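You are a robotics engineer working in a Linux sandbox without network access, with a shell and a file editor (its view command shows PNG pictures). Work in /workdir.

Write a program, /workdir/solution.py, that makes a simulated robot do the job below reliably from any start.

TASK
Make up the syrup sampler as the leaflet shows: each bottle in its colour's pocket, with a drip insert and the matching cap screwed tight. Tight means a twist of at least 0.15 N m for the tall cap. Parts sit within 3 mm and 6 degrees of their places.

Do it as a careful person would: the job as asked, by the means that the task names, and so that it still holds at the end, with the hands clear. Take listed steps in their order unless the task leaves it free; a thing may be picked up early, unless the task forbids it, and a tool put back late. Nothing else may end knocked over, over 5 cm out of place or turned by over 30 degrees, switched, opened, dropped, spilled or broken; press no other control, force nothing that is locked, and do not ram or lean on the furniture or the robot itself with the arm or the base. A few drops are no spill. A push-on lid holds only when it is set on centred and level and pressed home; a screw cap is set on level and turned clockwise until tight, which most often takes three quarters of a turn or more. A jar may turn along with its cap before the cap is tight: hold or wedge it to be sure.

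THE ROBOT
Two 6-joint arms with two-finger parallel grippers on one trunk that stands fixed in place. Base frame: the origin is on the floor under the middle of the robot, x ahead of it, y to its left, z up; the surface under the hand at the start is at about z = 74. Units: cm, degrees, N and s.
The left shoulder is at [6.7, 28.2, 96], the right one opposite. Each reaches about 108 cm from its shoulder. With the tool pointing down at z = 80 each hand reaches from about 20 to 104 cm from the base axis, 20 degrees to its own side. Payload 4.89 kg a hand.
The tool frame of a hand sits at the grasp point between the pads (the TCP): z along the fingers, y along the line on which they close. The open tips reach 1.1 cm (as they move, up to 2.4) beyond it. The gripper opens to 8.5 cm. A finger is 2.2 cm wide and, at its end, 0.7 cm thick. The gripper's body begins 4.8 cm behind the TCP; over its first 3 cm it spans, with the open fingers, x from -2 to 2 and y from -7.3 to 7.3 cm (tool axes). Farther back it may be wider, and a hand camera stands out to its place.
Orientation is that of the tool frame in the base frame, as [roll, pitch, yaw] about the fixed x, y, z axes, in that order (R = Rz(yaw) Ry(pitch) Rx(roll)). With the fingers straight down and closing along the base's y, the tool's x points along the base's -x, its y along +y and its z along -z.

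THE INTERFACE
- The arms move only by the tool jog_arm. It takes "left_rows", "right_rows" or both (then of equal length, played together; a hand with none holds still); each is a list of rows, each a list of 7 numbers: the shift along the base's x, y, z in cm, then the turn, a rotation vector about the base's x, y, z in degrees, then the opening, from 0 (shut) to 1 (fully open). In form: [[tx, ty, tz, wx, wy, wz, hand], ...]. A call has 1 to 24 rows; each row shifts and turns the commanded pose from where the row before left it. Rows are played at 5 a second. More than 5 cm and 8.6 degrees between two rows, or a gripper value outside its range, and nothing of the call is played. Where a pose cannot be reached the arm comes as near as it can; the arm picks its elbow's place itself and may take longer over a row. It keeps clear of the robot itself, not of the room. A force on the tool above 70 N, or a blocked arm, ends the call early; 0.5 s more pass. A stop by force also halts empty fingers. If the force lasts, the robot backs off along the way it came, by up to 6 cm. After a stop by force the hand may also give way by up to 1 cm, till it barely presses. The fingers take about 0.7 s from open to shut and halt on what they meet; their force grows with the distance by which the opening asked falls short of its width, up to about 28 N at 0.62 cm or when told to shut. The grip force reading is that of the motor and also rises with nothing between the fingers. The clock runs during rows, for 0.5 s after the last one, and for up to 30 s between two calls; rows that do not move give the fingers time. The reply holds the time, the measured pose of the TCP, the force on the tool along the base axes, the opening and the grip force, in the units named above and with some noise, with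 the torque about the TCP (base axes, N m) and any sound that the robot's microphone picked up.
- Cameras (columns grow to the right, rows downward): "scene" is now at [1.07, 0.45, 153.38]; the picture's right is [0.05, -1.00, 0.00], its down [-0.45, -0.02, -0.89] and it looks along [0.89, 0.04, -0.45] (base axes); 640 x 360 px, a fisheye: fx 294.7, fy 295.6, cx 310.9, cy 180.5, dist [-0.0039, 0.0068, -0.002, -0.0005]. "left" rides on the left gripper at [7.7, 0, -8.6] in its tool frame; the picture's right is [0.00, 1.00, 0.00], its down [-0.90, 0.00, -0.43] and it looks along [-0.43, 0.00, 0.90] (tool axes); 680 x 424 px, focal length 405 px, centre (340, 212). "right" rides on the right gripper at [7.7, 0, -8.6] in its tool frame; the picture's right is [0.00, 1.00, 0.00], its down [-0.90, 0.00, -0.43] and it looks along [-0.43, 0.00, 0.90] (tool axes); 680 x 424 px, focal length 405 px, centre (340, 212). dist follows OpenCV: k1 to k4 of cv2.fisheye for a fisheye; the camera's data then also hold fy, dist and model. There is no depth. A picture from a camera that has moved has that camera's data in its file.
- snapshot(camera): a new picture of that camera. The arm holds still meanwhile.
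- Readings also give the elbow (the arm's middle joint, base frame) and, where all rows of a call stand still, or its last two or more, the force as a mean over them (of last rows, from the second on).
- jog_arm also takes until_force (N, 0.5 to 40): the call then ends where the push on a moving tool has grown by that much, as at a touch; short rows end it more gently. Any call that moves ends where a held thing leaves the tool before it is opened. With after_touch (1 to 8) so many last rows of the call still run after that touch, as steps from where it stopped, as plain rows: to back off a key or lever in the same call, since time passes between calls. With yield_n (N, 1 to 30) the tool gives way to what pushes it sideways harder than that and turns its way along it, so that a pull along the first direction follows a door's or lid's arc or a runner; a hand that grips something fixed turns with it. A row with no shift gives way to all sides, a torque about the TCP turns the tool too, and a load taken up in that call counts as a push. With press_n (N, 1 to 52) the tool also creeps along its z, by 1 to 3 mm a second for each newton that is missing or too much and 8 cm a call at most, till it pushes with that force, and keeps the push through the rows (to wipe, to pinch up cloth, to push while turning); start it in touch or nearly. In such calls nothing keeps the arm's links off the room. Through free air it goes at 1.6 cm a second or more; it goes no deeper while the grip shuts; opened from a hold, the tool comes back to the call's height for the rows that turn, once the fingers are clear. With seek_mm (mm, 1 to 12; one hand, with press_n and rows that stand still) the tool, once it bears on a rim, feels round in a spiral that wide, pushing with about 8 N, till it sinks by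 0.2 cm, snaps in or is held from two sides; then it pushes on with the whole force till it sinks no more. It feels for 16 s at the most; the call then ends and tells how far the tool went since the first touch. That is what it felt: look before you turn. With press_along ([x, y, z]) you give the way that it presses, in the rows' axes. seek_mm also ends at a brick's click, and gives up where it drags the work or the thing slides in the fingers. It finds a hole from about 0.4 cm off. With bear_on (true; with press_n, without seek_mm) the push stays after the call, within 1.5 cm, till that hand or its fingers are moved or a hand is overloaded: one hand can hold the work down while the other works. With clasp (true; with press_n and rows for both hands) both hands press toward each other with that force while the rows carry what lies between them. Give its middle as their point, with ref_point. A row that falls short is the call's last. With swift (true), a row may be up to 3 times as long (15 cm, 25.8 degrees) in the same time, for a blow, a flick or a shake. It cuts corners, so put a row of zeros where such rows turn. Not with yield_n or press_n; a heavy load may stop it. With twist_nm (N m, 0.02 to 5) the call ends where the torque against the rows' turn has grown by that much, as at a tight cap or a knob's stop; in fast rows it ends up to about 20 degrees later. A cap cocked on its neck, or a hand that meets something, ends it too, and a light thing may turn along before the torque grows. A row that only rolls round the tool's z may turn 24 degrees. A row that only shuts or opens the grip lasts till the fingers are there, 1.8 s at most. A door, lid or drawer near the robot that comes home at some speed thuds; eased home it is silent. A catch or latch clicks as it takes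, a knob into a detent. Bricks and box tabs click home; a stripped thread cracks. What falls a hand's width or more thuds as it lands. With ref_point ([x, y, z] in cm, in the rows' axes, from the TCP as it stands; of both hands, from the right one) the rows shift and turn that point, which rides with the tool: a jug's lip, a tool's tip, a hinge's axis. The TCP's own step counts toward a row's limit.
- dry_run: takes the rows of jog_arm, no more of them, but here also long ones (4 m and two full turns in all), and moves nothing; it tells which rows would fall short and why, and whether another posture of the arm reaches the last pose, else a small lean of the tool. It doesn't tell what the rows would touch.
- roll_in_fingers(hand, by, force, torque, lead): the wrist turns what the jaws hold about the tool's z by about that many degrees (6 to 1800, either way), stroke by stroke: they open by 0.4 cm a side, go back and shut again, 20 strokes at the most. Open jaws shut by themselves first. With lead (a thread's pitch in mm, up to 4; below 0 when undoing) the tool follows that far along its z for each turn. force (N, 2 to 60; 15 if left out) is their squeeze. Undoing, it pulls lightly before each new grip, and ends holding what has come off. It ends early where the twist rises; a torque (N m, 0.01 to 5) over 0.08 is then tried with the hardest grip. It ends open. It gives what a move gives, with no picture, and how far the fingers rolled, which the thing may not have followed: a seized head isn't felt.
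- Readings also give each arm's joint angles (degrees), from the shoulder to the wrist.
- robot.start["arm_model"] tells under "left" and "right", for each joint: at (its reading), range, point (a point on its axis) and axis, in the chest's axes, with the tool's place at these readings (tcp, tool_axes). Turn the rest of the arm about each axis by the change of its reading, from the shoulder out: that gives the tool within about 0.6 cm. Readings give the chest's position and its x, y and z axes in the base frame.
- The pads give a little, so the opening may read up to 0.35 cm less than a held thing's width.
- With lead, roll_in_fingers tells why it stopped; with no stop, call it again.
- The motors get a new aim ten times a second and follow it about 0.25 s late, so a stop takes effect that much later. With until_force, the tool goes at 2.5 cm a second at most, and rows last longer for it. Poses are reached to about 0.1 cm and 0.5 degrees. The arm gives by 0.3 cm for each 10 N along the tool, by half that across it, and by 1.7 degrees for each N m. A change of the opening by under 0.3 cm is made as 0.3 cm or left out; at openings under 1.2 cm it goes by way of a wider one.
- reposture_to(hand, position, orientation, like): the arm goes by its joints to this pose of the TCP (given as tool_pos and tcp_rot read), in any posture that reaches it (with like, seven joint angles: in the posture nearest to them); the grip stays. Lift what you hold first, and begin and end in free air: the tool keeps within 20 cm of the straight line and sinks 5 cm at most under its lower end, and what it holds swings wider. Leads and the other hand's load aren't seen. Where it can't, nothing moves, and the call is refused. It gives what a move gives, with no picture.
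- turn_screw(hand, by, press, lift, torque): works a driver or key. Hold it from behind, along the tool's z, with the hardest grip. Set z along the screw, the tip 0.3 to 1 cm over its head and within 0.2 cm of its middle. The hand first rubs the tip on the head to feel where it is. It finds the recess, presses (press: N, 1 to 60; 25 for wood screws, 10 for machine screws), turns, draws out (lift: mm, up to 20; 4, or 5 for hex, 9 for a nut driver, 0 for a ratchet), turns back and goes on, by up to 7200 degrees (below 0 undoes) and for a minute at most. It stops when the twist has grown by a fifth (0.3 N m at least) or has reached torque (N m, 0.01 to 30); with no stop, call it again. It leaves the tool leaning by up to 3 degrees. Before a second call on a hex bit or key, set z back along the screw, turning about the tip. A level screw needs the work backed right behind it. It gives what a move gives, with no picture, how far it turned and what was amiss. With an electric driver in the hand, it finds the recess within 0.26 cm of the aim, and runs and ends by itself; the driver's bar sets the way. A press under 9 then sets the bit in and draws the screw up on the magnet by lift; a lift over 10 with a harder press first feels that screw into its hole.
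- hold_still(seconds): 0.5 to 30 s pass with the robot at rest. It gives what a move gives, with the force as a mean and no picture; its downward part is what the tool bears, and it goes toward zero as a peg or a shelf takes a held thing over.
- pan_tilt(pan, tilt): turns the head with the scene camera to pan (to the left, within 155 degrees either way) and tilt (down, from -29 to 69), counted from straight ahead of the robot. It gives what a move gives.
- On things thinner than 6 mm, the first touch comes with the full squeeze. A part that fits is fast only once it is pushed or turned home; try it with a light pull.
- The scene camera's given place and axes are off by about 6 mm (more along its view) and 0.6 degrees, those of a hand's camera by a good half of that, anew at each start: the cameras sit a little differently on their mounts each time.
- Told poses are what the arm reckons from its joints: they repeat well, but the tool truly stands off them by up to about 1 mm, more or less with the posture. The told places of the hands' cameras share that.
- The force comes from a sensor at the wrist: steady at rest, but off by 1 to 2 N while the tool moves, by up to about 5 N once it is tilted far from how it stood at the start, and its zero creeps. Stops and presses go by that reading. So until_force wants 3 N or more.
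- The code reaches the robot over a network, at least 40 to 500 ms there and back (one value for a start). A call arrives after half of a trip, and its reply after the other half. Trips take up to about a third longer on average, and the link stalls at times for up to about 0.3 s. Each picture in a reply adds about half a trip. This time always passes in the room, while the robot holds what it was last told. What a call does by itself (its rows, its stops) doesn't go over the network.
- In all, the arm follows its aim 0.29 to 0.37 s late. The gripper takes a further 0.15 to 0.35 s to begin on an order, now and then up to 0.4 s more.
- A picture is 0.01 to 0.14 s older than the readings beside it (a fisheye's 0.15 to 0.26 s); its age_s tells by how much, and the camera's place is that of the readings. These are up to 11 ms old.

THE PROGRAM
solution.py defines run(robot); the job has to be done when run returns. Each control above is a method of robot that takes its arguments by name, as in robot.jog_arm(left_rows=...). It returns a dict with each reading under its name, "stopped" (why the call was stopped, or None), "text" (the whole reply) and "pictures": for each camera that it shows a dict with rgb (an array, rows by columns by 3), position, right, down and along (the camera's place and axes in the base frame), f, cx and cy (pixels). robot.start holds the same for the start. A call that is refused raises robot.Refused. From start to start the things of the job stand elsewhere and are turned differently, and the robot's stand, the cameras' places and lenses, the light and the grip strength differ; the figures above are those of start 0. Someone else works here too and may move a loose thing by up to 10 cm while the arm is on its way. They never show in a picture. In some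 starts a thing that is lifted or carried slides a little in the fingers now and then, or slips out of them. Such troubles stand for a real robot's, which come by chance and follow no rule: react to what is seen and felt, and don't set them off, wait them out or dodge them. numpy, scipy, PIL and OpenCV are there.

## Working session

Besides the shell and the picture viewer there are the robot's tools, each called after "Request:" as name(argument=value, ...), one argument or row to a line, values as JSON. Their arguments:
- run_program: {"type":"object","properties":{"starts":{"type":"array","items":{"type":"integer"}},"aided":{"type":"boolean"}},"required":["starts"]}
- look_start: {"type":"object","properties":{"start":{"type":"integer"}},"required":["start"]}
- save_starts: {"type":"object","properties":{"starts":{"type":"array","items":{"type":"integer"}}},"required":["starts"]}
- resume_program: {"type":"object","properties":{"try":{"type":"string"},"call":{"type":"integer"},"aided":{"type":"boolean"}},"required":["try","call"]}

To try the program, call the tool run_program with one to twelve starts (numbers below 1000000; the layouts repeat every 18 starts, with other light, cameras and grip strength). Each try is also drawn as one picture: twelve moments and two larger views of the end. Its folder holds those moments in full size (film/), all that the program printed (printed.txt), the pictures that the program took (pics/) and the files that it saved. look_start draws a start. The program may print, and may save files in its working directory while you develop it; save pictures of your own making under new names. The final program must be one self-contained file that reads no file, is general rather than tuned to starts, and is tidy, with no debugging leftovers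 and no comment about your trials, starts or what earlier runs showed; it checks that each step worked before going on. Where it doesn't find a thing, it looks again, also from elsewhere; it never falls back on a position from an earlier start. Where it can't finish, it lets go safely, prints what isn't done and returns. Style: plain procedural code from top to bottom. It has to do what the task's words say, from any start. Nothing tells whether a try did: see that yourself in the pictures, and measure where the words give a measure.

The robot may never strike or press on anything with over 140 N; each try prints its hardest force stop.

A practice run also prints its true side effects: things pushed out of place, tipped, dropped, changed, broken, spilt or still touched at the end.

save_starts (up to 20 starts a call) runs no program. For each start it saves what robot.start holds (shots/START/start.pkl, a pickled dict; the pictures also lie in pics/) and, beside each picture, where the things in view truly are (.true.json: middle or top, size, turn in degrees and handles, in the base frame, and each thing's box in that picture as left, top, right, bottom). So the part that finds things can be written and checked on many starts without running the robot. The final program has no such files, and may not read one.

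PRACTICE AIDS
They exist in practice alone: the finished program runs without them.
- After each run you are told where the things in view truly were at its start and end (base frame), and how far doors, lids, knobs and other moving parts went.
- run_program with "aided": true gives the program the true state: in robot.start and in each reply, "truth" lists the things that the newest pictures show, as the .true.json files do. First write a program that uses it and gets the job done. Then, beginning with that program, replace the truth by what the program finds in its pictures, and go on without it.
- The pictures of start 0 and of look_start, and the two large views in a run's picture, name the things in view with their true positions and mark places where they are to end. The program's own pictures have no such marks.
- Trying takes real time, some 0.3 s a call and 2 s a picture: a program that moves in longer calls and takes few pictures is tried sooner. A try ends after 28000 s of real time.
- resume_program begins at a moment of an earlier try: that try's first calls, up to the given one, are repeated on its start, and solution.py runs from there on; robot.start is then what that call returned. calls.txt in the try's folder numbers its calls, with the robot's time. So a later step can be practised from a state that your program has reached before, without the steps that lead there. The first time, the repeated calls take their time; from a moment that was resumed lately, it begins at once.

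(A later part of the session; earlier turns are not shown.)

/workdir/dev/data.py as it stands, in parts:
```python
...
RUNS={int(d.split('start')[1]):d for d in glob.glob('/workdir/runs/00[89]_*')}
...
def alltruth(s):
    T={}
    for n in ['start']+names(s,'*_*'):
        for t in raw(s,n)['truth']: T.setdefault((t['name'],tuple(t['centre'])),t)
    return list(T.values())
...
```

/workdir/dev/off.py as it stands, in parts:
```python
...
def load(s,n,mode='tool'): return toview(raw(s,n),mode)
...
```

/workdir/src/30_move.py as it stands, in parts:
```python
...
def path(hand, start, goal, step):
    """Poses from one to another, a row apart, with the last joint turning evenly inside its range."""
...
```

```bash
cd /workdir && cat src/30_move.py src/40_look.py
```

```text
# ---------------------------------------------------------------- arms

def arm_base(hand):
    return np.array([6, 42.0 * SIDE[hand], 96])


def arm_pose(hand, p, z):
    """For a TCP and tool direction: the wrist's last link, the arm's side direction, and how far it stretches."""
    wrist = p - 24.2 * z - arm_base(hand)
    heading = np.arctan2(wrist[1], wrist[0]) + np.arcsin(13.4 * SIDE[hand] / max(np.hypot(*wrist[:2]), 14))
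    across = np.array([-np.sin(heading), np.cos(heading), 0])
    link = unit(np.cross(z, across))
    return link, across, np.linalg.norm(np.cross(wrist - 10 * link, across))


def stretch(hand, p, z=-UP):
    return arm_pose(hand, p, z)[2]


def roll_of(hand, p, R):
    """The turn of the last joint, clockwise as seen along the tool."""
    link = arm_pose(hand, p, R[:, 2])[0]
    return np.degrees(np.arctan2(np.cross(R[:, 0], link) @ R[:, 2], -link @ R[:, 0]))


def tool_axes(hand, p, z, roll):
    x = turn(z, roll) @ -arm_pose(hand, p, z)[0]
    return np.array([x, np.cross(z, x), z]).T


def reachable(hand, p, R):
    return 30 < stretch(hand, p, R[:, 2]) < 80.6 and abs(roll_of(hand, p, R)) < 171


@lru_cache(maxsize=None)
def hand_points(opening):
    """Points all over the hand in the tool's axes, each with the room it needs around it."""
    points = []
    for solid, pitch, room in zip(finger_solids(opening), (0.4, 0.4, 0.7, 0.7, 1.2, 1.2), (0, 0, 0, 0, 0.2, 0.2)):
        edges = {tuple(sorted(face[[k - 1, k]])) for face in ConvexHull(solid).simplices for k in range(3)}
        points += [[*at, room] for edge in edges for at, _ in edge_samples(*solid[list(edge)], pitch)]
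        points += [[*corner, room] for corner in solid]
    points += [[*at, 0.3] for at in grid([-2, 0, 2], np.arange(-3, 3.1), [-4.9])]
    points += [[0, 0, z, 4.4] for z in (-10.5, -13, -16, -19)]
    points += [[8.3, -0.7, -10, 2.2], [8.3, 0.7, -10, 2.2], [5.5, 0, -11, 2.2]]
    return np.array(points)


def scene(*without):
    """Everything that is known to be on the table."""
    things = S['fixed'] + [S['caddy']] + list(S['seated'].values()) + S['loose']
    return [thing for thing in things if thing and all(thing is not other for other in without)]


def gap(points, room, others):
    """The least free space, up to 3 cm, between points and the table or other things."""
    least = min(3.0, (points[:, 2] - room).min() - TABLE)
    for other in others:
        extra = 0.7 * (other['kind'] == 'leaflet')
        near = np.linalg.norm(points - middle(other), axis=1) - room < other['shape']['radius'] + least + extra
        if near.any():
            least = min(least, (distance(other, points[near]) - room[near]).min() - extra)
    return least


def clearance(hand, p, R, opening, others, held=None):
    """Free space around the hand and wrist at a pose, and around what the hand holds."""
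    link, across, _ = arm_pose(hand, p, R[:, 2])
    wrist = p - 24.2 * R[:, 2]
    joints = [wrist, wrist - 5 * link] + [wrist - 10 * link + SIDE[hand] * along * across for along in (0, 6, 13)]
    spots = hand_points(round(opening, 1))
    points, room = np.vstack([p + spots[:, :3] @ R.T, joints]), np.r_[spots[:, 3], np.full(5, 8.0)]
    if held:
        load = p + placed(held, held['shape']['at'][::3]) @ R.T
        points, room = np.vstack([points, load]), np.r_[room, np.zeros(len(load))]
    return gap(points, room, others + S['keep_out'])


def reading(hand, name):
    return np.array(S['reply'][f'{hand}_{name}'], float)


def measured(hand):
    return reading(hand, 'tool_pos'), Rotation.from_euler('xyz', reading(hand, 'tcp_rot'), degrees=True).as_matrix()


def path(hand, start, goal, step):
    """Poses from one to another, a row apart, with the last joint turning evenly inside its range."""
    (p0, R0), (p1, R1) = start, goal
    roll0, roll1 = roll_of(hand, p0, R0), roll_of(hand, p1, R1)
    shift, lean = np.linalg.norm(p1 - p0), angle_between(R0[:, 2], R1[:, 2])
    limit = 23 if shift < 1e-3 and lean < 1e-2 else 8.3
    count = max(1, int(np.ceil(shift / step)), int(angle_between(R0[:, 0], R1[:, 0]) / limit))
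    while True:
        poses = []
        for t in np.arange(1, count + 1) / count:
            p = p0 + t * (p1 - p0)
            poses.append((p, tool_axes(hand, p, unit(R0[:, 2] + t * (R1[:, 2] - R0[:, 2])), roll0 + t * (roll1 - roll0))))
        frames = Rotation.from_matrix([R0] + [R for _, R in poses])
        largest = np.degrees((frames[1:] * frames[:-1].inv()).magnitude().max())
        if largest < limit:
            return poses
        count = max(count + 1, int(count * largest / limit))


def follow(hand, poses, **stops):
    """Play poses as rows. Returns why the robot stopped early, or None."""
    for first in range(0, len(poses), 24):
        rows, (p, R) = [], S['aim'][hand]
        for goal_p, goal_R in poses[first:first + 24]:
            spin = Rotation.from_matrix(goal_R @ R.T).as_rotvec(degrees=True)
            rows.append([*(goal_p - p).tolist(), *spin.tolist(), S['grip'][hand]])
            p, R = goal_p, goal_R
        S['reply'] = S['robot'].jog_arm(**{hand + '_rows': rows}, **stops)
        true_p, true_R = measured(hand)
        off = Rotation.from_matrix(true_R @ R.T).as_rotvec(degrees=True)
        astray = np.linalg.norm(true_p - p) > 1.0 or np.linalg.norm(off) > 4
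        S['aim'][hand] = (true_p, true_R) if S['reply']['stopped'] or astray else (p, R)
        if S['held'][hand] and reading(hand, 'opening') < S['held'][hand]['width'] / 2:
            S['held'][hand] = None
            raise Setback('the part slipped out of the fingers')
        if S['reply']['stopped'] or astray:
            return S['reply']['stopped'] or 'the arm fell short of its pose'
    return None


def glide(hand, poses):
    """Play poses that lie in free air."""
    stopped = follow(hand, poses)
    if stopped:
        raise Setback(stopped)


def rise(hand, by, step=1.0, **stops):
    """Go straight up or down."""
    p, R = S['aim'][hand]
    return follow(hand, path(hand, (p, R), (p + by * UP, R), step), **stops)


def set_fingers(hand, opening):
    S['grip'][hand] = float(min(opening / 8.45, 1))
    follow(hand, [S['aim'][hand]] * 2)


def lifted(hand, pose, height):
    """A pose raised to a height, and drawn in toward the shoulder as far as the arm needs that."""
    p, R = np.r_[pose[0][:2], height], pose[1]
    while stretch(hand, p, R[:, 2]) > 80.6 and np.hypot(*(p - arm_base(hand))[:2]) > 40:
        p = p - unit((p - arm_base(hand)) * [1, 1, 0])
    return p, tool_axes(hand, p, R[:, 2], roll_of(hand, *pose))


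def travel(hand, p, R, opening=None):
    """Go up, across and down to a pose, no higher than needed. Empty fingers may change their opening on the way."""
    start, held, others = S['aim'][hand], S['held'][hand], scene()
    widths = {float(reading(hand, 'opening')), opening or float(reading(hand, 'opening'))}
    lowest = max(start[0][2], p[2], TABLE + 15 if not held and np.linalg.norm(p - start[0]) > 12 else 0)

    def room(pose):
        if stretch(hand, pose[0], pose[1][:, 2]) > 81:
            return -1
        return min(clearance(hand, *pose, width, others, held) for width in widths)

    for height in np.arange(lowest, TABLE + 46, 1.5):
        up, over = lifted(hand, start, height), lifted(hand, (p, R), height)
        slanted = [pose for low, high in ((start, up), ((p, R), over)) if np.linalg.norm((high[0] - low[0])[:2]) > 0.1
                   for pose in path(hand, low, high, 1.5)]
        if all(room(pose) > 0.9 for pose in [up] + path(hand, up, over, 1.5)) and all(room(pose) > 0 for pose in slanted):
            break
    else:
        raise Setback('there is no free way for the hand')
    legs = [path(hand, a, b, step) + [b] if np.abs(a[0] - b[0]).max() + np.abs(a[1] - b[1]).max() > 1e-3 else []
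            for a, b, step in ((start, up, 2), (up, over, 3 if held else 4.5), (over, (p, R), 2))]
    if opening:
        glide(hand, legs.pop(0))
        S['grip'][hand] = float(min(opening / 8.45, 1))
    glide(hand, sum(legs, []) or [(p, R)])


def park(hand):
    """Take a hand out of the other's way, high up beside the work place."""
    p = np.array([42, 52.0 * SIDE[hand], TABLE + 40])
    if np.linalg.norm(S['aim'][hand][0] - p) > 3:
        travel(hand, p, tool_axes(hand, p, -UP, 0))


def take_turn(hand):
    for other in SIDE:
        if other != hand:
            park(other)


# ---------------------------------------------------------------- looking

def snap(hand):
    picture = S['robot'].snapshot(camera=hand)['pictures'][hand]
    return make_view(hand, picture, *measured(hand), float(reading(hand, 'opening')))


def look_from(hand, x, y, lean):
    """A wide view from high up, with the tool leaning forward."""
    p, z = np.array([x, y, TABLE + 40]), turn([0, 1, 0], -lean) @ -UP
    travel(hand, p, np.array([np.cross([0, 1, 0], z), [0, 1, 0], z]).T, 8.5)
    return snap(hand)


def look_around(hand, centre, height, rolls=(-110, 0, 110)):
    """Views of a place from several sides, with the open hand about so high above it."""
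    if roll_of(hand, *S['aim'][hand]) > np.mean(rolls):
        rolls = rolls[::-1]
    level = np.cross(unit((centre - arm_base(hand)) * [1, 1, 0]), UP)
    for extra, lean in sorted(grid([0, 3, 6, 10, 15], range(0, 50, 6), [0])[:, :2].tolist(), key=lambda e: 2 * e[0] + e[1]):
        z = turn(level, lean) @ -UP
        p = centre - z * (height + extra)
        poses = [(p + max(0, 0.3 * height - 5) * R[:, 0], R) for R in (tool_axes(hand, p, z, roll) for roll in rolls)]
        if all(reachable(hand, *pose) and clearance(hand, *pose, 8.5, scene()) > 1.2 for pose in poses):
            break
    else:
        raise Setback('there is no room to look at the place')
    views = []
    for pose in poses:
        travel(hand, *pose, 8.5)
        views.append(snap(hand))
    return views


def shift_caddy(caddy):
    """Take a new pose for the caddy, and carry what sits in it along."""
    old = S['caddy']
    for thing in S['seated'].values():
        spin = caddy['R'] @ old['R'].T
        thing.update(p=caddy['p'] + spin @ (thing['p'] - old['p']), R=spin @ thing['R'])
    S['caddy'] = caddy


def track_caddy(views, others=()):
    """Refit the caddy where it is believed to be. False if it isn't there."""
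    caddy = dict(S['caddy'])
    hiding = [thing for thing in scene(S['caddy']) if thing['kind'] != 'board'] + list(others)
    fit([caddy], views, [0.5, 0.5, 1e-3, 1e-3, 1e-3, 2], hiding)
    if support(caddy, views, hiding) < 0.6:
        return False
    shift_caddy(caddy)
    return True


def seek_caddy(hand):
    """Find the caddy anew from high up, from more places if need be."""
    for x, y, lean in ((50, 8, 12), (48, 8 + 15 * SIDE[hand], 5), (60, 8, 15), (48, 8 - 12 * SIDE[hand], 5)):
        view = look_from(hand, x, y, lean)
        caddy = find_flat('caddy', [view], np.array([72, 8, TABLE]), 30)
        if caddy and support(caddy, [view]) > (0.4 if S['seated'] else 0.55):
            shift_caddy(caddy)
            return view
    raise Setback('the caddy is not to be seen')


def calibrate(hand):
    """Find the caddy, and from views all round it how the camera really sits on this hand."""
    for _ in range(4):
        views = [seek_caddy(hand)]
        if not S['leaflet']:
            views.append(look_from(hand, 54, 8, 28))
            S['leaflet'] = find_leaflet(views, np.array([105, 5, TABLE]))
            S['fixed'] += [S['leaflet']] if S['leaflet'] else []
        views += look_around(hand, placed(S['caddy'], 3.4 * UP), 16)
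        caddy, mount = dict(S['caddy']), S['mount'][hand]
        fit([caddy], views, [2, 2, 1e-3, 1e-3, 1e-3, 5], reaches=(1.2, 1.2, 1.2, 0.8, 0.5, 0.3, 0.3, 0.15, 0.15, 0.08), calibrate=True)
        if min(support(caddy, [view]) for view in views[-3:]) > 0.7:
            S['blur'][hand] = 3
            shift_caddy(caddy)
            if S['leaflet']:
                fit([S['leaflet']], views, [1, 1, 1e-3, 1e-3, 1e-3, 2], [caddy], reaches=(1, 0.5, 0.3))
            return views[-3:]
        S['mount'][hand] = mount
    raise Setback('the views of the caddy do not agree')


def read_pockets(views):
    """The colour of each pocket, from the patch beside it."""
    patch = grid(np.linspace(-1.4, 1.4, 8), [-2.7, -2.5], [3.42])
    hues = [hue_of(placed(S['caddy'], patch + [x, 0, 0]), views, []) for x in POCKETS[:, 0]]
    cost = [[90 if hue is None else abs(wrap(hue - HUES[colour])) for colour in HUES] for hue in hues]
    return [list(HUES)[i] for i in linear_sum_assignment(cost)[1]]


def refresh_parts(views, centre, span):
    """Bring the loose parts around a centre up to date with new views."""
    steady = scene(*S['loose'])
    hiding = [thing for thing in steady if thing['kind'] != 'board']
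    found, unseen = find_parts(views, centre, span, steady), []
    for old in S['loose']:
        others = hiding + [thing for thing in S['loose'] + found if distance(thing, middle(old)) > 0.3]
        shown = sum(in_sight(view, placed(old, old['shape']['corners'][::4]), others).mean() for view in views)
        if shown < 0.5 * len(views) or np.abs(middle(old) - centre)[:2].max() > span:
            unseen.append(old)
        else:
            again = dict(old)
            fit([again], views, [0.3, 0.3, 0.1, 3, 3, 5], others)
            again['merit'] = merit(again, views, others) - 0.05
            found += [again] * (again['merit'] > LEAST_MERIT[old['kind']])
    S['loose'] = []
    for thing in sorted(found, key=lambda thing: -thing['merit']) + unseen:
        alike = [other for other in S['loose'] if other['kind'] == thing['kind']]
        if all(distance(other, middle(thing)) > 0.3 for other in S['loose']) and len(alike) < 6 and not (
                thing['kind'] == 'cap' and any(other['colour'] == thing['colour'] for other in alike)):
            S['loose'].append(thing)


def survey_board(hand):
    """Find this hand's board, what stands on it, and the parts around it."""
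    for x, y in ((48, 32), (52, 42), (44, 20)):
        view = look_from(hand, x, y * SIDE[hand], 3)
        board = find_flat('board', [view], np.array([72, 32 * SIDE[hand], TABLE]), 24)
        if board:
            break
    else:
        raise Setback('a board is not to be seen')
    views = [view] + look_around(hand, board['p'], 31)
    board = find_flat('board', views, board['p'], 12) or board
    S['boards'][hand] = [board] + find_rings(board, views[1:], [])
    S['fixed'] = sum(S['boards'].values(), []) + [S['leaflet']] * bool(S['leaflet'])
    if hand == 'left':
        back = placed(board, board['shape']['corners'])[:, 0].max()
        clutter = make_shape([grid([back + 8.5, back + 30], board['p'][1] + [-12, 12], [TABLE, TABLE + 8.5])], pitch=50)
        S['keep_out'] = [dict(kind='clutter', shape=clutter, p=np.zeros(3), R=np.eye(3))]
    refresh_parts(views, board['p'], 30)


def check_caddy(hand):
    """Make sure from above where the caddy is."""
    for _ in range(3):
        views = look_around(hand, placed(S['caddy'], 3.4 * UP), 20, (-90, 90))
        if track_caddy(views):
            return views
        seek_caddy(hand)
    raise Setback('the caddy is not where it seemed to be')


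def in_world(held, p, R):
    """A held part where it is with the tool at this pose."""
    return dict(held, p=p + R @ held['p'], R=R @ held['R'])


def check_held(hand, view):
    """Measure how the part sits in the fingers. False if the view doesn't make that out."""
    held = S['held'][hand]
    if held['kind'] == 'insert':
        view = dict(view, maps=dict(insert=view['maps']['ring']))
    believed, trials = in_world(held, view['p'], view['R']), []
    starts = sorted(grid([0, -0.5, 0.5], [0, 0.5, 1.1, -0.5], [0, -12, 12, -28, 28]).tolist(), key=lambda s: np.abs(s) @ [1, 1, 0.04])
    for dx, dz, tilt in starts:
        spin = turn(view['R'][:, 1], tilt)
        pivot = view['p'] + 1.5 * view['R'][:, 2]
        part = dict(believed, p=pivot + spin @ (believed['p'] - pivot) + view['R'] @ [dx, 0, dz], R=spin @ believed['R'])
        fit([part], [view], [0.3, 0.05, 0.15, 0.5, 4, 0.5], axes=view['R'], reaches=(0.3, 0.3, 0.15, 0.15, 0.08))
        trials.append((support(part, [view]), part))
        if trials[-1][0] > HELD_SUPPORT[held['kind']][1]:
            break
    score, part = max(trials, key=lambda trial: trial[0] + 0.03 * (trial is trials[0]))
    if score < HELD_SUPPORT[held['kind']][0]:
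        return False
    if held['kind'] == 'cap' and right_way_round(part, [view], []) < -0.08:
        part.update(p=placed(part, 3.1 * UP), R=part['R'] * [1, -1, -1])
    if held['kind'] == 'bottle':
        held['colour'] = label_colour(part, [view], []) or held['colour']
    held.update(p=(part['p'] - view['p']) @ view['R'], R=view['R'].T @ part['R'])
    return True
```

```bash
cd /workdir && cat dev/off.py dev/data.py; cat solution.py; cat dev/t10.py
```

```text
import sys,glob,time; sys.path.insert(0,'/workdir/dev')
from data import *
for f in sorted(glob.glob('/workdir/src/*.py')): exec(compile(open(f).read(),f,'exec'),globals())
def reset():
    S.clear(); S.update(white={},blur={h:12 for h in SIDE},mount={h:(CAMERA_AT.copy(),CAMERA_AXES.copy()) for h in SIDE})
def toview(r,mode='tool'):
    h=list(r['pictures'])[0]; q=r['pictures'][h]
    p=np.array(r[h+'_tool_pos'],float); R=Rot.from_euler('xyz',r[h+'_tcp_rot'],degrees=True).as_matrix()
    if mode=='cam':
        M=Rot.from_matrix(np.array([q['right'],q['down'],q['along']]).T).as_matrix(); R=M@CAMERA_AXES.T; p=q['position']-R@CAMERA_AT
    v=make_view(h,q,p,R,r[h+'_opening']); v['truth']=r.get('truth'); v['opening']=r[h+'_opening']; return v
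def load(s,n,mode='tool'): return toview(raw(s,n),mode)
def kind_of(t):
    return next((w for w in ('spares','board','bottle','cap','insert','caddy','leaflet') if w in t['name']),None)
def true_thing(t):
    k=kind_of(t); R=turn(UP,t['yaw']+(90 if k=='board' else 0))
    return make_thing(k,[*t['centre'][:2],t['foot_top_z'][0]],R)
def draw(view,things,sc=1,box=None,others=(),fingers=False,gamma=.8):
    im=(255*np.clip(view['rgb'][...,::-1]/255,0,1)**gamma).astype(np.uint8); o=np.zeros(2)
    if box is not None:
        c,hw=box; o=np.round(np.array(c)-hw).astype(int); im=cv2.warpAffine(im,np.array([[1,0,-o[0]],[0,1,-o[1]]],float),(2*hw[0],2*hw[1]))
    im=cv2.resize(im,None,fx=sc,fy=sc,interpolation=cv2.INTER_CUBIC)
    P=lambda u:tuple((((u-o+.5)*sc-.5)*16).astype(int).tolist())
    for t in things:
        at,px,n,sg,ln=outline(t,view,others)
        for u,m,g,l in zip(px,n,sg,ln):
            d=m[::-1]*[1,-1]*l*.3
            cv2.line(im,P(u-d),P(u+d),{1:(0,255,0),0:(0,255,255),-1:(255,0,255)}[int(g)],1,cv2.LINE_AA,4)
    if fingers:
        for so in finger_solids(view['opening']):
            so[:,2]=np.maximum(so[:,2],-7)
            hl=cv2.convexHull(project(view,view['p']+so@view['R'].T).astype(np.float32))[:,0]
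            cv2.polylines(im,[np.array([P(u) for u in hl])],True,(0,0,255),1,cv2.LINE_AA,4)
    return im
def tl(t): return angle_between(t['R'][:,2],UP)
def backdrop(s):
    T={t['name']:t for t in alltruth(s)}; t=T['sampler leaflet']
    return [true_thing(T[k]) for k in ('bottle board','cap board','sampler caddy')]+[make_thing('leaflet',[*t['centre'][:2],74],turn(UP,t['yaw']+90))]
def compare(f,truth):
    c=[t for t in truth if kind_of(t)==f['kind']]
    if not c: return None,np.full(3,99.)
    t=min(c,key=lambda t:np.linalg.norm(middle(f)-t['centre'])); return t,middle(f)-t['centre']
import glob,pickle,numpy as np,cv2,sys
from scipy.spatial.transform import Rotation as Rot
np.set_printoptions(precision=3,suppress=True,linewidth=170)
RUNS={int(d.split('start')[1]):d for d in glob.glob('/workdir/runs/00[89]_*')}
def raw(s,name): return pickle.load(open(f'{RUNS[s]}/{name}.pkl','rb'))
def names(s,pat): return sorted(f.split('/')[-1][:-4] for f in glob.glob(f'{RUNS[s]}/{pat}.pkl'))
def alltruth(s):
    T={}
    for n in ['start']+names(s,'*_*'):
        for t in raw(s,n)['truth']: T.setdefault((t['name'],tuple(t['centre'])),t)
    return list(T.values())
def mont(ims,cols,out):
    h=max(i.shape[0] for i in ims); w=max(i.shape[1] for i in ims)
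    ims=[np.pad(i,((0,h-i.shape[0]),(0,w-i.shape[1]),(0,0))) for i in ims]
    while len(ims)%cols: ims.append(np.zeros_like(ims[0]))
    cv2.imwrite(out,np.vstack([np.hstack(ims[i:i+cols]) for i in range(0,len(ims),cols)]))
import numpy as np, cv2, time, pickle
from scipy.spatial.transform import Rotation as Rot

S = {}
UP = np.array([0.0, 0.0, 1.0])
CAMP = np.array([7.7, 0, -8.6])
CAMR = np.array([[0, 1, 0], [-0.9033, 0, -0.4291], [-0.4291, 0, 0.9033]]).T
SIDE = {'left': 1, 'right': -1}

def unit(v):
    return v / np.linalg.norm(v)

def pose(h):
    r = S['r']
    return np.array(r[h + '_tool_pos'], float), Rot.from_euler('xyz', r[h + '_tcp_rot'], degrees=True).as_matrix()

def down(yaw):
    return Rot.from_euler('xyz', [180, 0, 180 + yaw], degrees=True).as_matrix()

def arm(h, p, z):
    s = SIDE[h]
    base = np.array([6, 42.0 * s, 96])
    w = p - 24.2 * z - base
    phi = np.arctan2(w[1], w[0]) + np.arcsin(13.4 * s / np.hypot(w[0], w[1]))
    u, n = np.array([np.cos(phi), np.sin(phi), 0]), np.array([-np.sin(phi), np.cos(phi), 0])
    a = unit(np.cross(z, n))
    r, hh = (w - 10 * a) @ u, (w - 10 * a)[2]
    d = np.hypot(r, hh)
    return u, n, a, d

def roll(h, p, R):
    u, n, a, d = arm(h, p, R[:, 2])
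    return np.degrees(np.arctan2(np.cross(-a, R[:, 0]) @ R[:, 2], -a @ R[:, 0]))

def frame(h, p, z, rl):
    u, n, a, d = arm(h, p, z)
    x = Rot.from_rotvec(z * rl, degrees=True).apply(-a)
    return np.array([x, np.cross(z, x), z]).T

def call(name, **kw):
    r = getattr(S['robot'], name)(**kw)
    if 'left_tool_pos' in r:
        S['r'] = r
    return r

def init(robot):
    S['robot'] = robot
    S['r'] = robot.start
    S['g'] = {h: min(1.0, robot.start[h + '_opening'] / 8.5) if robot.start[h + '_finger_force'] < 10 else 0 for h in SIDE}

def go(h, p=None, R=None, g=None, step=4.0, turn=8.0, rest=0, **kw):
    p0, R0 = pose(h)
    p = p0 if p is None else np.array(p, float)
    R = R0 if R is None else R
    if g is not None:
        S['g'][h] = g
    r0, r1 = roll(h, p0, R0), roll(h, p, R)
    ang = np.degrees(np.arccos(np.clip(R0[:, 2] @ R[:, 2], -1, 1)))
    n = int(max(1, np.ceil(np.linalg.norm(p - p0) / step), np.ceil(np.hypot(ang, r1 - r0) / turn)))
    while True:
        rows, pa, Ra = [], p0, R0
        for t in np.arange(1, n + 1) / n:
            pb = p0 + t * (p - p0)
            Rb = frame(h, pb, unit(R0[:, 2] + t * (R[:, 2] - R0[:, 2])), r0 + t * (r1 - r0))
            rows.append([*map(float, pb - pa), *map(float, Rot.from_matrix(Rb @ Ra.T).as_rotvec(degrees=True)), float(S['g'][h])])
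            pa, Ra = pb, Rb
        if max(np.linalg.norm(r[3:6]) for r in rows) < 8.5:
            break
        n += 1
    rows += [[0.0] * 6 + [float(S['g'][h])]] * rest
    for i in range(0, len(rows), 24):
        r = call('jog_arm', **{h + '_rows': rows[i:i + 24]}, **kw)
        if 'reach' in r['text']:
            print('REACH', [l for l in r['text'].split('\n') if 'reach' in l])
        if r['stopped']:
            break
    return r

def cam_pose(eye, target, up):
    z = unit(np.array(target, float) - eye)
    x = unit(np.cross(z, up))
    R = np.array([x, np.cross(z, x), z]).T @ CAMR.T
    return np.array(eye) - R @ CAMP, R

def look(h, target, dist, az, el, name, g=None):
    az, el = np.radians([az, el])
    d = np.array([np.cos(el) * np.cos(az), np.cos(el) * np.sin(az), -np.sin(el)])
    up = -np.array([np.sin(el) * np.cos(az), np.sin(el) * np.sin(az), np.cos(el)])
    p, R = cam_pose(np.array(target) - dist * d, target, up)
    go(h, p, R, g, rest=2)
    snap(h, name)

def show(r, h, tag=''):
    print(tag, r['time_s'], r[h + '_tool_pos'], r[h + '_tcp_rot'], 'F', r[h + '_ft_force'], 'T', r[h + '_wrist_torque'], 'o', r[h + '_opening'], r[h + '_finger_force'],
          [l[:200] for l in r['text'].split('\n') if not l.startswith(('left_', 'right_', 'chest', 'head', 'time_s', 'left joints allow', 'right joints allow'))])

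def snap(h, name=None):
    r = call('snapshot', camera=h)
    if name:
        pickle.dump({**S['r'], **r}, open(name + '.pkl', 'wb'))
    return r

def reach_pose(h, p, yaw):
    p = np.array(p, float)
    out = unit(np.array([p[0] - 6, p[1] - 42 * SIDE[h], 0]))
    for lean in range(0, 50, 3):
        Q = Rot.from_rotvec(np.cross(out, UP) * lean, degrees=True).as_matrix()
        R = Q @ down(yaw)
        if arm(h, p, R[:, 2])[3] < 80:
            break
    return p, R

def spin(h, by):
    z = pose(h)[1][:, 2]
    n = int(np.ceil(abs(by) / 23))
    call('jog_arm', **{h + '_rows': [[0, 0, 0, *map(float, z * by / n), float(S['g'][h])]] * n + [[0] * 6 + [float(S['g'][h])]]})

def run(robot):
    init(robot)
    T = {}
    park = {'left': [42, 58, 112], 'right': [42, -48, 112]}
    def keep(r):
        for t in r['truth']:
            if 'board' in t['name'] or 'caddy' in t['name'] or 'leaflet' in t['name']:
                T[t['name']] = t
    keep(robot.start)
    things = robot.start['truth']
    go('right', park['right'], step=4.9)
    for h in ('left', 'right'):
        for i, y in enumerate([45, 15] if h == 'left' else [-30, 0]):
            go(h, [48, y, 115], down(0), g=0.0, step=4.9, rest=1)
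            keep(snap(h, f'{h}_over{i}'))
        name = 'bottle board' if h == 'left' else 'cap board'
        mine = [t for t in things if ('bottle' in t['name']) == (h == 'left') and 'caddy' not in t['name'] and 'board' not in t['name']]
        c = np.array(T[name]['centre'] if name in T else np.mean([t['centre'] for t in mine], 0))
        for i, (dx, dy) in enumerate([(-20, -4), (-2, 4)]):
            go(h, *reach_pose(h, [c[0] + dx, c[1] + dy, 102], 0), step=4.9, rest=1)
            keep(snap(h, f'{h}_board{i}'))
        odd = [t for t in mine if t['tilt'] > 10]
        for key in ('bottle', 'cap', 'insert'):
            odd += [t for t in mine if key in t['name'] and t['tilt'] <= 10][:1]
        for i, t in enumerate(odd):
            c = np.array(t['centre'])
            p = [c[0] - 3, c[1], 90] if h == 'left' else [c[0], c[1], 82.5]
            go(h, *reach_pose(h, np.add(p, [0, 0, 5]), -45), g=1.0, step=4.9)
            go(h, *reach_pose(h, p, -45), rest=1)
            keep(snap(h, f'{h}_near{i}a'))
            spin(h, -90)
            keep(snap(h, f'{h}_near{i}b'))
            go(h, pose(h)[0] + [0, 0, 6])
        c = np.array(T['sampler caddy']['centre'])
        p, R = reach_pose(h, [c[0] - 4, c[1], 92], 0)
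        go(h, pose(h)[0] * [1, 1, 0] + [0, 0, 98])
        go(h, p, frame(h, p, R[:, 2], -110), step=4.9, rest=1)
        for i in range(3):
            if i:
                spin(h, 110)
            keep(snap(h, f'{h}_cal{i}'))
        go(h, park[h], down(0), step=4.9)
    call('pan_tilt', pan=8, tilt=38)
    keep(snap('scene', 'scene'))
    pickle.dump({**robot.start, 'T': T}, open('start.pkl', 'wb'))
exec(open('/workdir/dev/off.py').read())
reset(); L=lambda n:toview(pickle.load(open(f'/workdir/runs/006_start0/{n}.pkl','rb')))
for h,f in (('left','cal0L'),('right','cal0R')):
    x=np.load(f'/workdir/tmp/{f}.npy'); S['mount'][h]=(CAMERA_AT+CAMERA_AXES@x[:3],CAMERA_AXES@Rot.from_rotvec(x[3:6]).as_matrix()); S['blur'][h]=3
    st=pickle.load(open('/workdir/shots/0/start.pkl','rb')); toview(dict(st,pictures={h:st['pictures'][h]}))
tiles=[]
for n,k,z in [('lav_hover','bottle',6.4),('cherry_hover','bottle',6.4),('mint_hover','bottle',6.4),('ins2_hover','insert',3.7),('ins2_in','insert',3.7),('ins3_hover','insert',3.7),('cap_hover','cap',2.95),('cap_on','cap',2.95)]:
    v=L(n); h=v['hand']; S['held']={h:make_thing(k,[0,0,z],np.diag([1,-1,-1]),'lavender')}; t0=time.time()
    ok=check_held(h,v); H=S['held'][h]; w=in_world(H,v['p'],v['R'])
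    print(n,ok,H['p'],H['R'][:,2],H['colour'],round(support(w,[v]),2),round(time.time()-t0,2))
    sc=6 if k=='insert' else 3 if k=='cap' else 2
    tiles.append(draw(v,[w],sc,(project(v,middle(w)),np.array([240,240])//sc),gamma=.6))
mont(tiles,4,'/workdir/tmp/a.png')
```

```bash
cd /workdir; ls runs | head -30; ls shots/3 shots/3/pics; cat dev/t6.py; python3 - <<'E'
import json,glob
for s in range(18):
    T={}
    for f in glob.glob(f'/workdir/shots/{s}/pics/*.true.json'):
        d=json.load(open(f))
        d=d if isinstance(d,list) else d.get('things',d)
        for t in d: T[(t['name'],tuple(t['centre']))]=t
    print(s,[(t['name'][:22],[round(x) for x in t['centre'][:2]],round(t['yaw'])) for t in T.values() if 'caddy' in t['name'] or 'board' in t['name']], [(t['name'][:12],[round(x) for x in t['centre'][:2]],round(t['tilt'])) for t in T.values() if t.get('tilt',0)>10])
E
```

```text
002_start0
003_start0
004_start0
005_start0
006_start0
007_start0
008_start19
008_start21
008_start22
008_start23
009_start20
009_start24
009_start25
009_start26
009_start27
009_start28
009_start29
009_start31
009_start32
009_start33
009_start34
009_start35
shots/3:
pics
start.pkl

shots/3/pics:
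000_left.json
000_left.png
000_left.true.json
000_right.json
000_right.png
000_right.true.json
000_scene.json
000_scene.png
000_scene.true.json
exec(open('/workdir/dev/off.py').read())
CAL=pickle.load(open('/workdir/tmp/CAL.pkl','rb'))
E={}; tiles=[]
for s in sorted(RUNS):
    reset(); S['mount']=CAL[s]; B=backdrop(s)
    for h in SIDE:
        load(s,h+'_over0')
        for n in names(s,h+'_near*a'):
            V=[load(s,n),load(s,n[:-1]+'b')]; t0=time.time(); c=V[0]['p']+[3*(h=='left'),0,0]
            F=find_parts(V,c,7,B); truth=V[1]['truth']+V[0]['truth']+alltruth(s); got=set()
            for f in F:
                t,e=compare(f,truth); bad=np.linalg.norm(e)>.3 or abs(tl(f)-t['tilt'])>8 or (f['kind']=='bottle' and (f['colour'] or '?') not in t['name'])
                if t: got.add(tuple(t['centre']))
                near=np.linalg.norm((middle(f)-c)[:2])<1.5
                if bad: print(s,n,f['kind'],f['colour'],'target' if near else '',middle(f).round(1),f"tilt {tl(f):.0f}/{t and t['tilt']} err {e.round(2)} merit {f['merit']:.2f}")
                elif near: E.setdefault((f['kind'],t['tilt']>10),[]).append([*e,tl(f)-t['tilt'],f['merit']])
                if near and t['tilt']>10 and f['kind']!='bottle': tiles+= [draw(v,[f],2,(project(v,middle(f)),np.array([55,55]))) for v in V]
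            for t in V[1]['truth']:
                if kind_of(t) in RESTS and np.abs(t['centre']-c)[:2].max()<5 and tuple(t['centre']) not in got: print(s,n,'MISSED',t['name'],t['centre'],t['tilt'],(t['centre']-c)[:2].round(1))
for k,v in E.items(): v=np.array(v); print(k,len(v),v.mean(0),v.std(0),v[:,4].min())
mont(tiles,10,'/workdir/tmp/a.png')
0 [('sampler caddy', [72, 14], -29)] [('tall cap', [89, -19], 90)]
1 [('sampler caddy', [73, 12], -59)] [('tall cap', [75, -33], 90)]
2 [('sampler caddy', [76, 10], -127)] [('tall cap', [56, -22], 90), ('tall cap', [94, -28], 89)]
3 [('sampler caddy', [72, 21], -165)] [('drip insert', [51, -25], 111), ('square cherr', [93, 46], 90), ('square laven', [65, 62], 90), ('tall cap', [89, -16], 90), ('tall cap', [51, -23], 90)]
4 [('sampler caddy', [81, 12], 151), ('cap board', [80, -18], -89)] [('drip insert', [62, -24], 111), ('tall cap', [62, -18], 90), ('tall cap', [63, -7], 21)]
5 [('sampler caddy', [85, -1], -31)] [('drip insert', [97, -35], 62), ('square cherr', [67, 46], 90), ('drip insert', [82, -22], 62), ('tall cap', [96, -20], 90), ('tall cap', [92, -48], 90)]
6 [('sampler caddy', [76, 13], -13)] [('tall cap', [84, -4], 90)]
7 [('sampler caddy', [76, -2], 68)] [('tall cap', [90, -22], 90), ('tall cap', [70, -17], 90), ('tall cap', [90, -36], 90)]
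8 [('sampler caddy', [73, 12], -3)] [('drip insert', [61, -36], 111), ('drip insert', [85, -37], 111), ('tall cap', [66, -10], 90)]
9 [('sampler caddy', [80, 3], -22)] [('tall cap', [78, -14], 89), ('tall cap', [63, -15], 90)]
10 [('sampler caddy', [78, 3], 37)] [('square laven', [84, 49], 90)]
11 [('sampler caddy', [83, 3], 146)] [('tall cap', [92, -42], 89)]
12 [('sampler caddy', [74, 11], 139)] []
13 [('sampler caddy', [61, 13], 27)] [('tall cap', [58, -37], 89)]
14 [('sampler caddy', [75, 2], 64)] [('tall cap', [86, -15], 90)]
15 [('sampler caddy', [77, 17], 42)] [('square laven', [93, 40], 90), ('tall cap', [89, -8], 90), ('tall cap', [89, -15], 89)]
16 [('sampler caddy', [68, 9], -130)] [('drip insert', [47, -29], 111), ('square laven', [76, 55], 90), ('drip insert', [48, -20], 62)]
17 [('sampler caddy', [77, 12], -5), ('bottle board', [76, 34], -91)] [('tall cap', [55, -23], 90), ('tall cap', [58, -41], 90)]
```

View /workdir/start0/pics/000_scene.png

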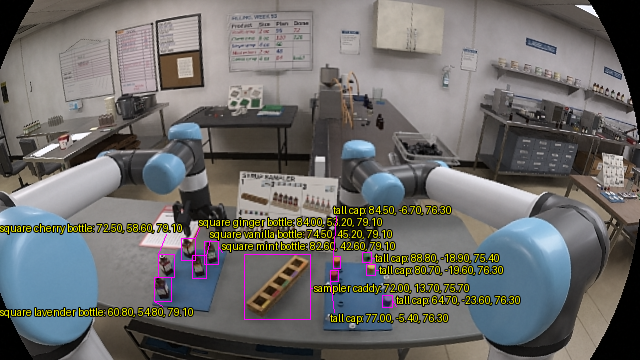

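```bash
cd /workdir && python3 - <<'E'
import sys; sys.path.insert(0,'dev')
from data import *
N={}
for s in sorted(RUNS):
    T=alltruth(s)
    for t in T: N.setdefault(t['name'],[]).append(t['foot_top_z'][0])
    g=lambda n:[(np.round(t['centre'][:2]).tolist(),round(t['yaw'])) for t in T if n in t['name']]
    print(s,s%18,g('bottle board'),g('cap board'),g('caddy'),g('leaflet'))
for k,v in N.items(): print(k,len(v),min(v),max(v))
print(T[0])
E
python3 dev/t6.py 2>&1 | tail -30
```

```text
19 1 [([76.0, 44.0], -91)] [([75.0, -18.0], -91)] [([73.0, 12.0], -59)] [([113.0, 10.0], -90)]
20 2 [([76.0, 39.0], -91)] [([75.0, -24.0], -92)] [([76.0, 10.0], -127)] [([107.0, 2.0], -92)]
21 3 [([71.0, 44.0], -91)] [([70.0, -18.0], -91)] [([72.0, 21.0], -165)] [([104.0, 10.0], -86)]
22 4 [([81.0, 44.0], -91)] [([80.0, -18.0], -89)] [([81.0, 12.0], 151)] [([115.0, 10.0], -77)]
23 5 [([81.0, 30.0], -90)] [([80.0, -34.0], -89)] [([85.0, -1.0], -31)] [([115.0, -3.0], -84)]
24 6 [([76.0, 44.0], -91)] [([75.0, -18.0], -91)] [([76.0, 13.0], -13)] [([110.0, 12.0], -97)]
25 7 [([72.0, 35.0], -85)] [([70.0, -31.0], -87)] [([76.0, -2.0], 68)] [([107.0, 0.0], -105)]
26 8 [([71.0, 39.0], -91)] [([68.0, -23.0], -91)] [([73.0, 12.0], -3)] [([101.0, 2.0], -92)]
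27 9 [([81.0, 34.0], -91)] [([79.0, -28.0], -94)] [([80.0, 3.0], -22)] [([112.0, -5.0], -84)]
28 10 [([76.0, 34.0], -91)] [([75.0, -27.0], -94)] [([78.0, 3.0], 37)] [([110.0, 1.0], -101)]
29 11 [([81.0, 34.0], -88)] [([81.0, -29.0], -87)] [([83.0, 3.0], 146)] [([116.0, -2.0], -78)]
31 13 [([66.0, 39.0], -91)] [([65.0, -23.0], -91)] [([61.0, 13.0], 27)] [([99.0, -1.0], -90)]
32 14 [([71.0, 34.0], -91)] [([70.0, -28.0], -91)] [([75.0, 2.0], 64)] [([104.0, -2.0], -89)]
33 15 [([71.0, 43.0], -90)] [([70.0, -19.0], -86)] [([77.0, 17.0], 42)] [([103.0, 4.0], -86)]
34 16 [([66.0, 39.0], -91)] [([65.0, -22.0], -86)] [([68.0, 9.0], -130)] [([100.0, 6.0], -97)]
35 17 [([76.0, 34.0], -91)] [([75.0, -28.0], -91)] [([77.0, 12.0], -5)] [([107.0, 3.0], -93)]
sampler caddy 16 74.0 74.0
square vanilla bottle 16 74.8 74.8
drip insert 81 73.1 74.8
square cherry bottle 16 74.0 74.8
square mint bottle 16 74.8 74.8
square lavender bottle 16 73.8 74.8
square ginger bottle 16 74.8 74.8
tall cap 81 73.4 74.8
cap board 16 74.0 74.0
bottle board 16 74.0 74.0
deli cup 6 74.0 74.0
spares board 14 51.0 51.0
sampler leaflet 16 74.0 74.0
white guide block 6 88.4 88.4
scrap tray 1 51.0 51.0
syrup pump 3 51.0 51.0
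{'name': 'sampler caddy', 'centre': [77.4, 11.5, 75.7], 'size': [29.2, 6.4, 3.4], 'yaw': -5.0, 'tilt': 0, 'foot_top_z': [74.0, 77.4]}
24 right_near0a insert None  [ 91.5 -10.9  75.7] tilt 111/0 err [-0.16 -0.04  0.49] merit 0.60
('bottle', False) 16 [0.03  0.013 0.02  0.214 0.67 ] [0.036 0.043 0.036 0.068 0.055] 0.5992292791916298
('cap', True) 21 [ 0.005  0.023  0.057 -0.025  0.904] [0.035 0.032 0.035 0.398 0.054] 0.7599010697707507
('cap', False) 16 [-0.002  0.     0.146  0.67   0.881] [0.033 0.033 0.03  0.227 0.042] 0.7960253952986733
('insert', False) 15 [0.006 0.015 0.068 0.21  0.919] [0.032 0.039 0.034 0.102 0.018] 0.8572663007753306
('bottle', True) 6 [ 0.057  0.117 -0.022  1.234  0.607] [0.092 0.063 0.043 0.927 0.037] 0.5631704951225616
('insert', True) 5 [-0.008 -0.019  0.081  0.743  0.804] [0.029 0.028 0.031 0.796 0.048] 0.7525725202304182
```

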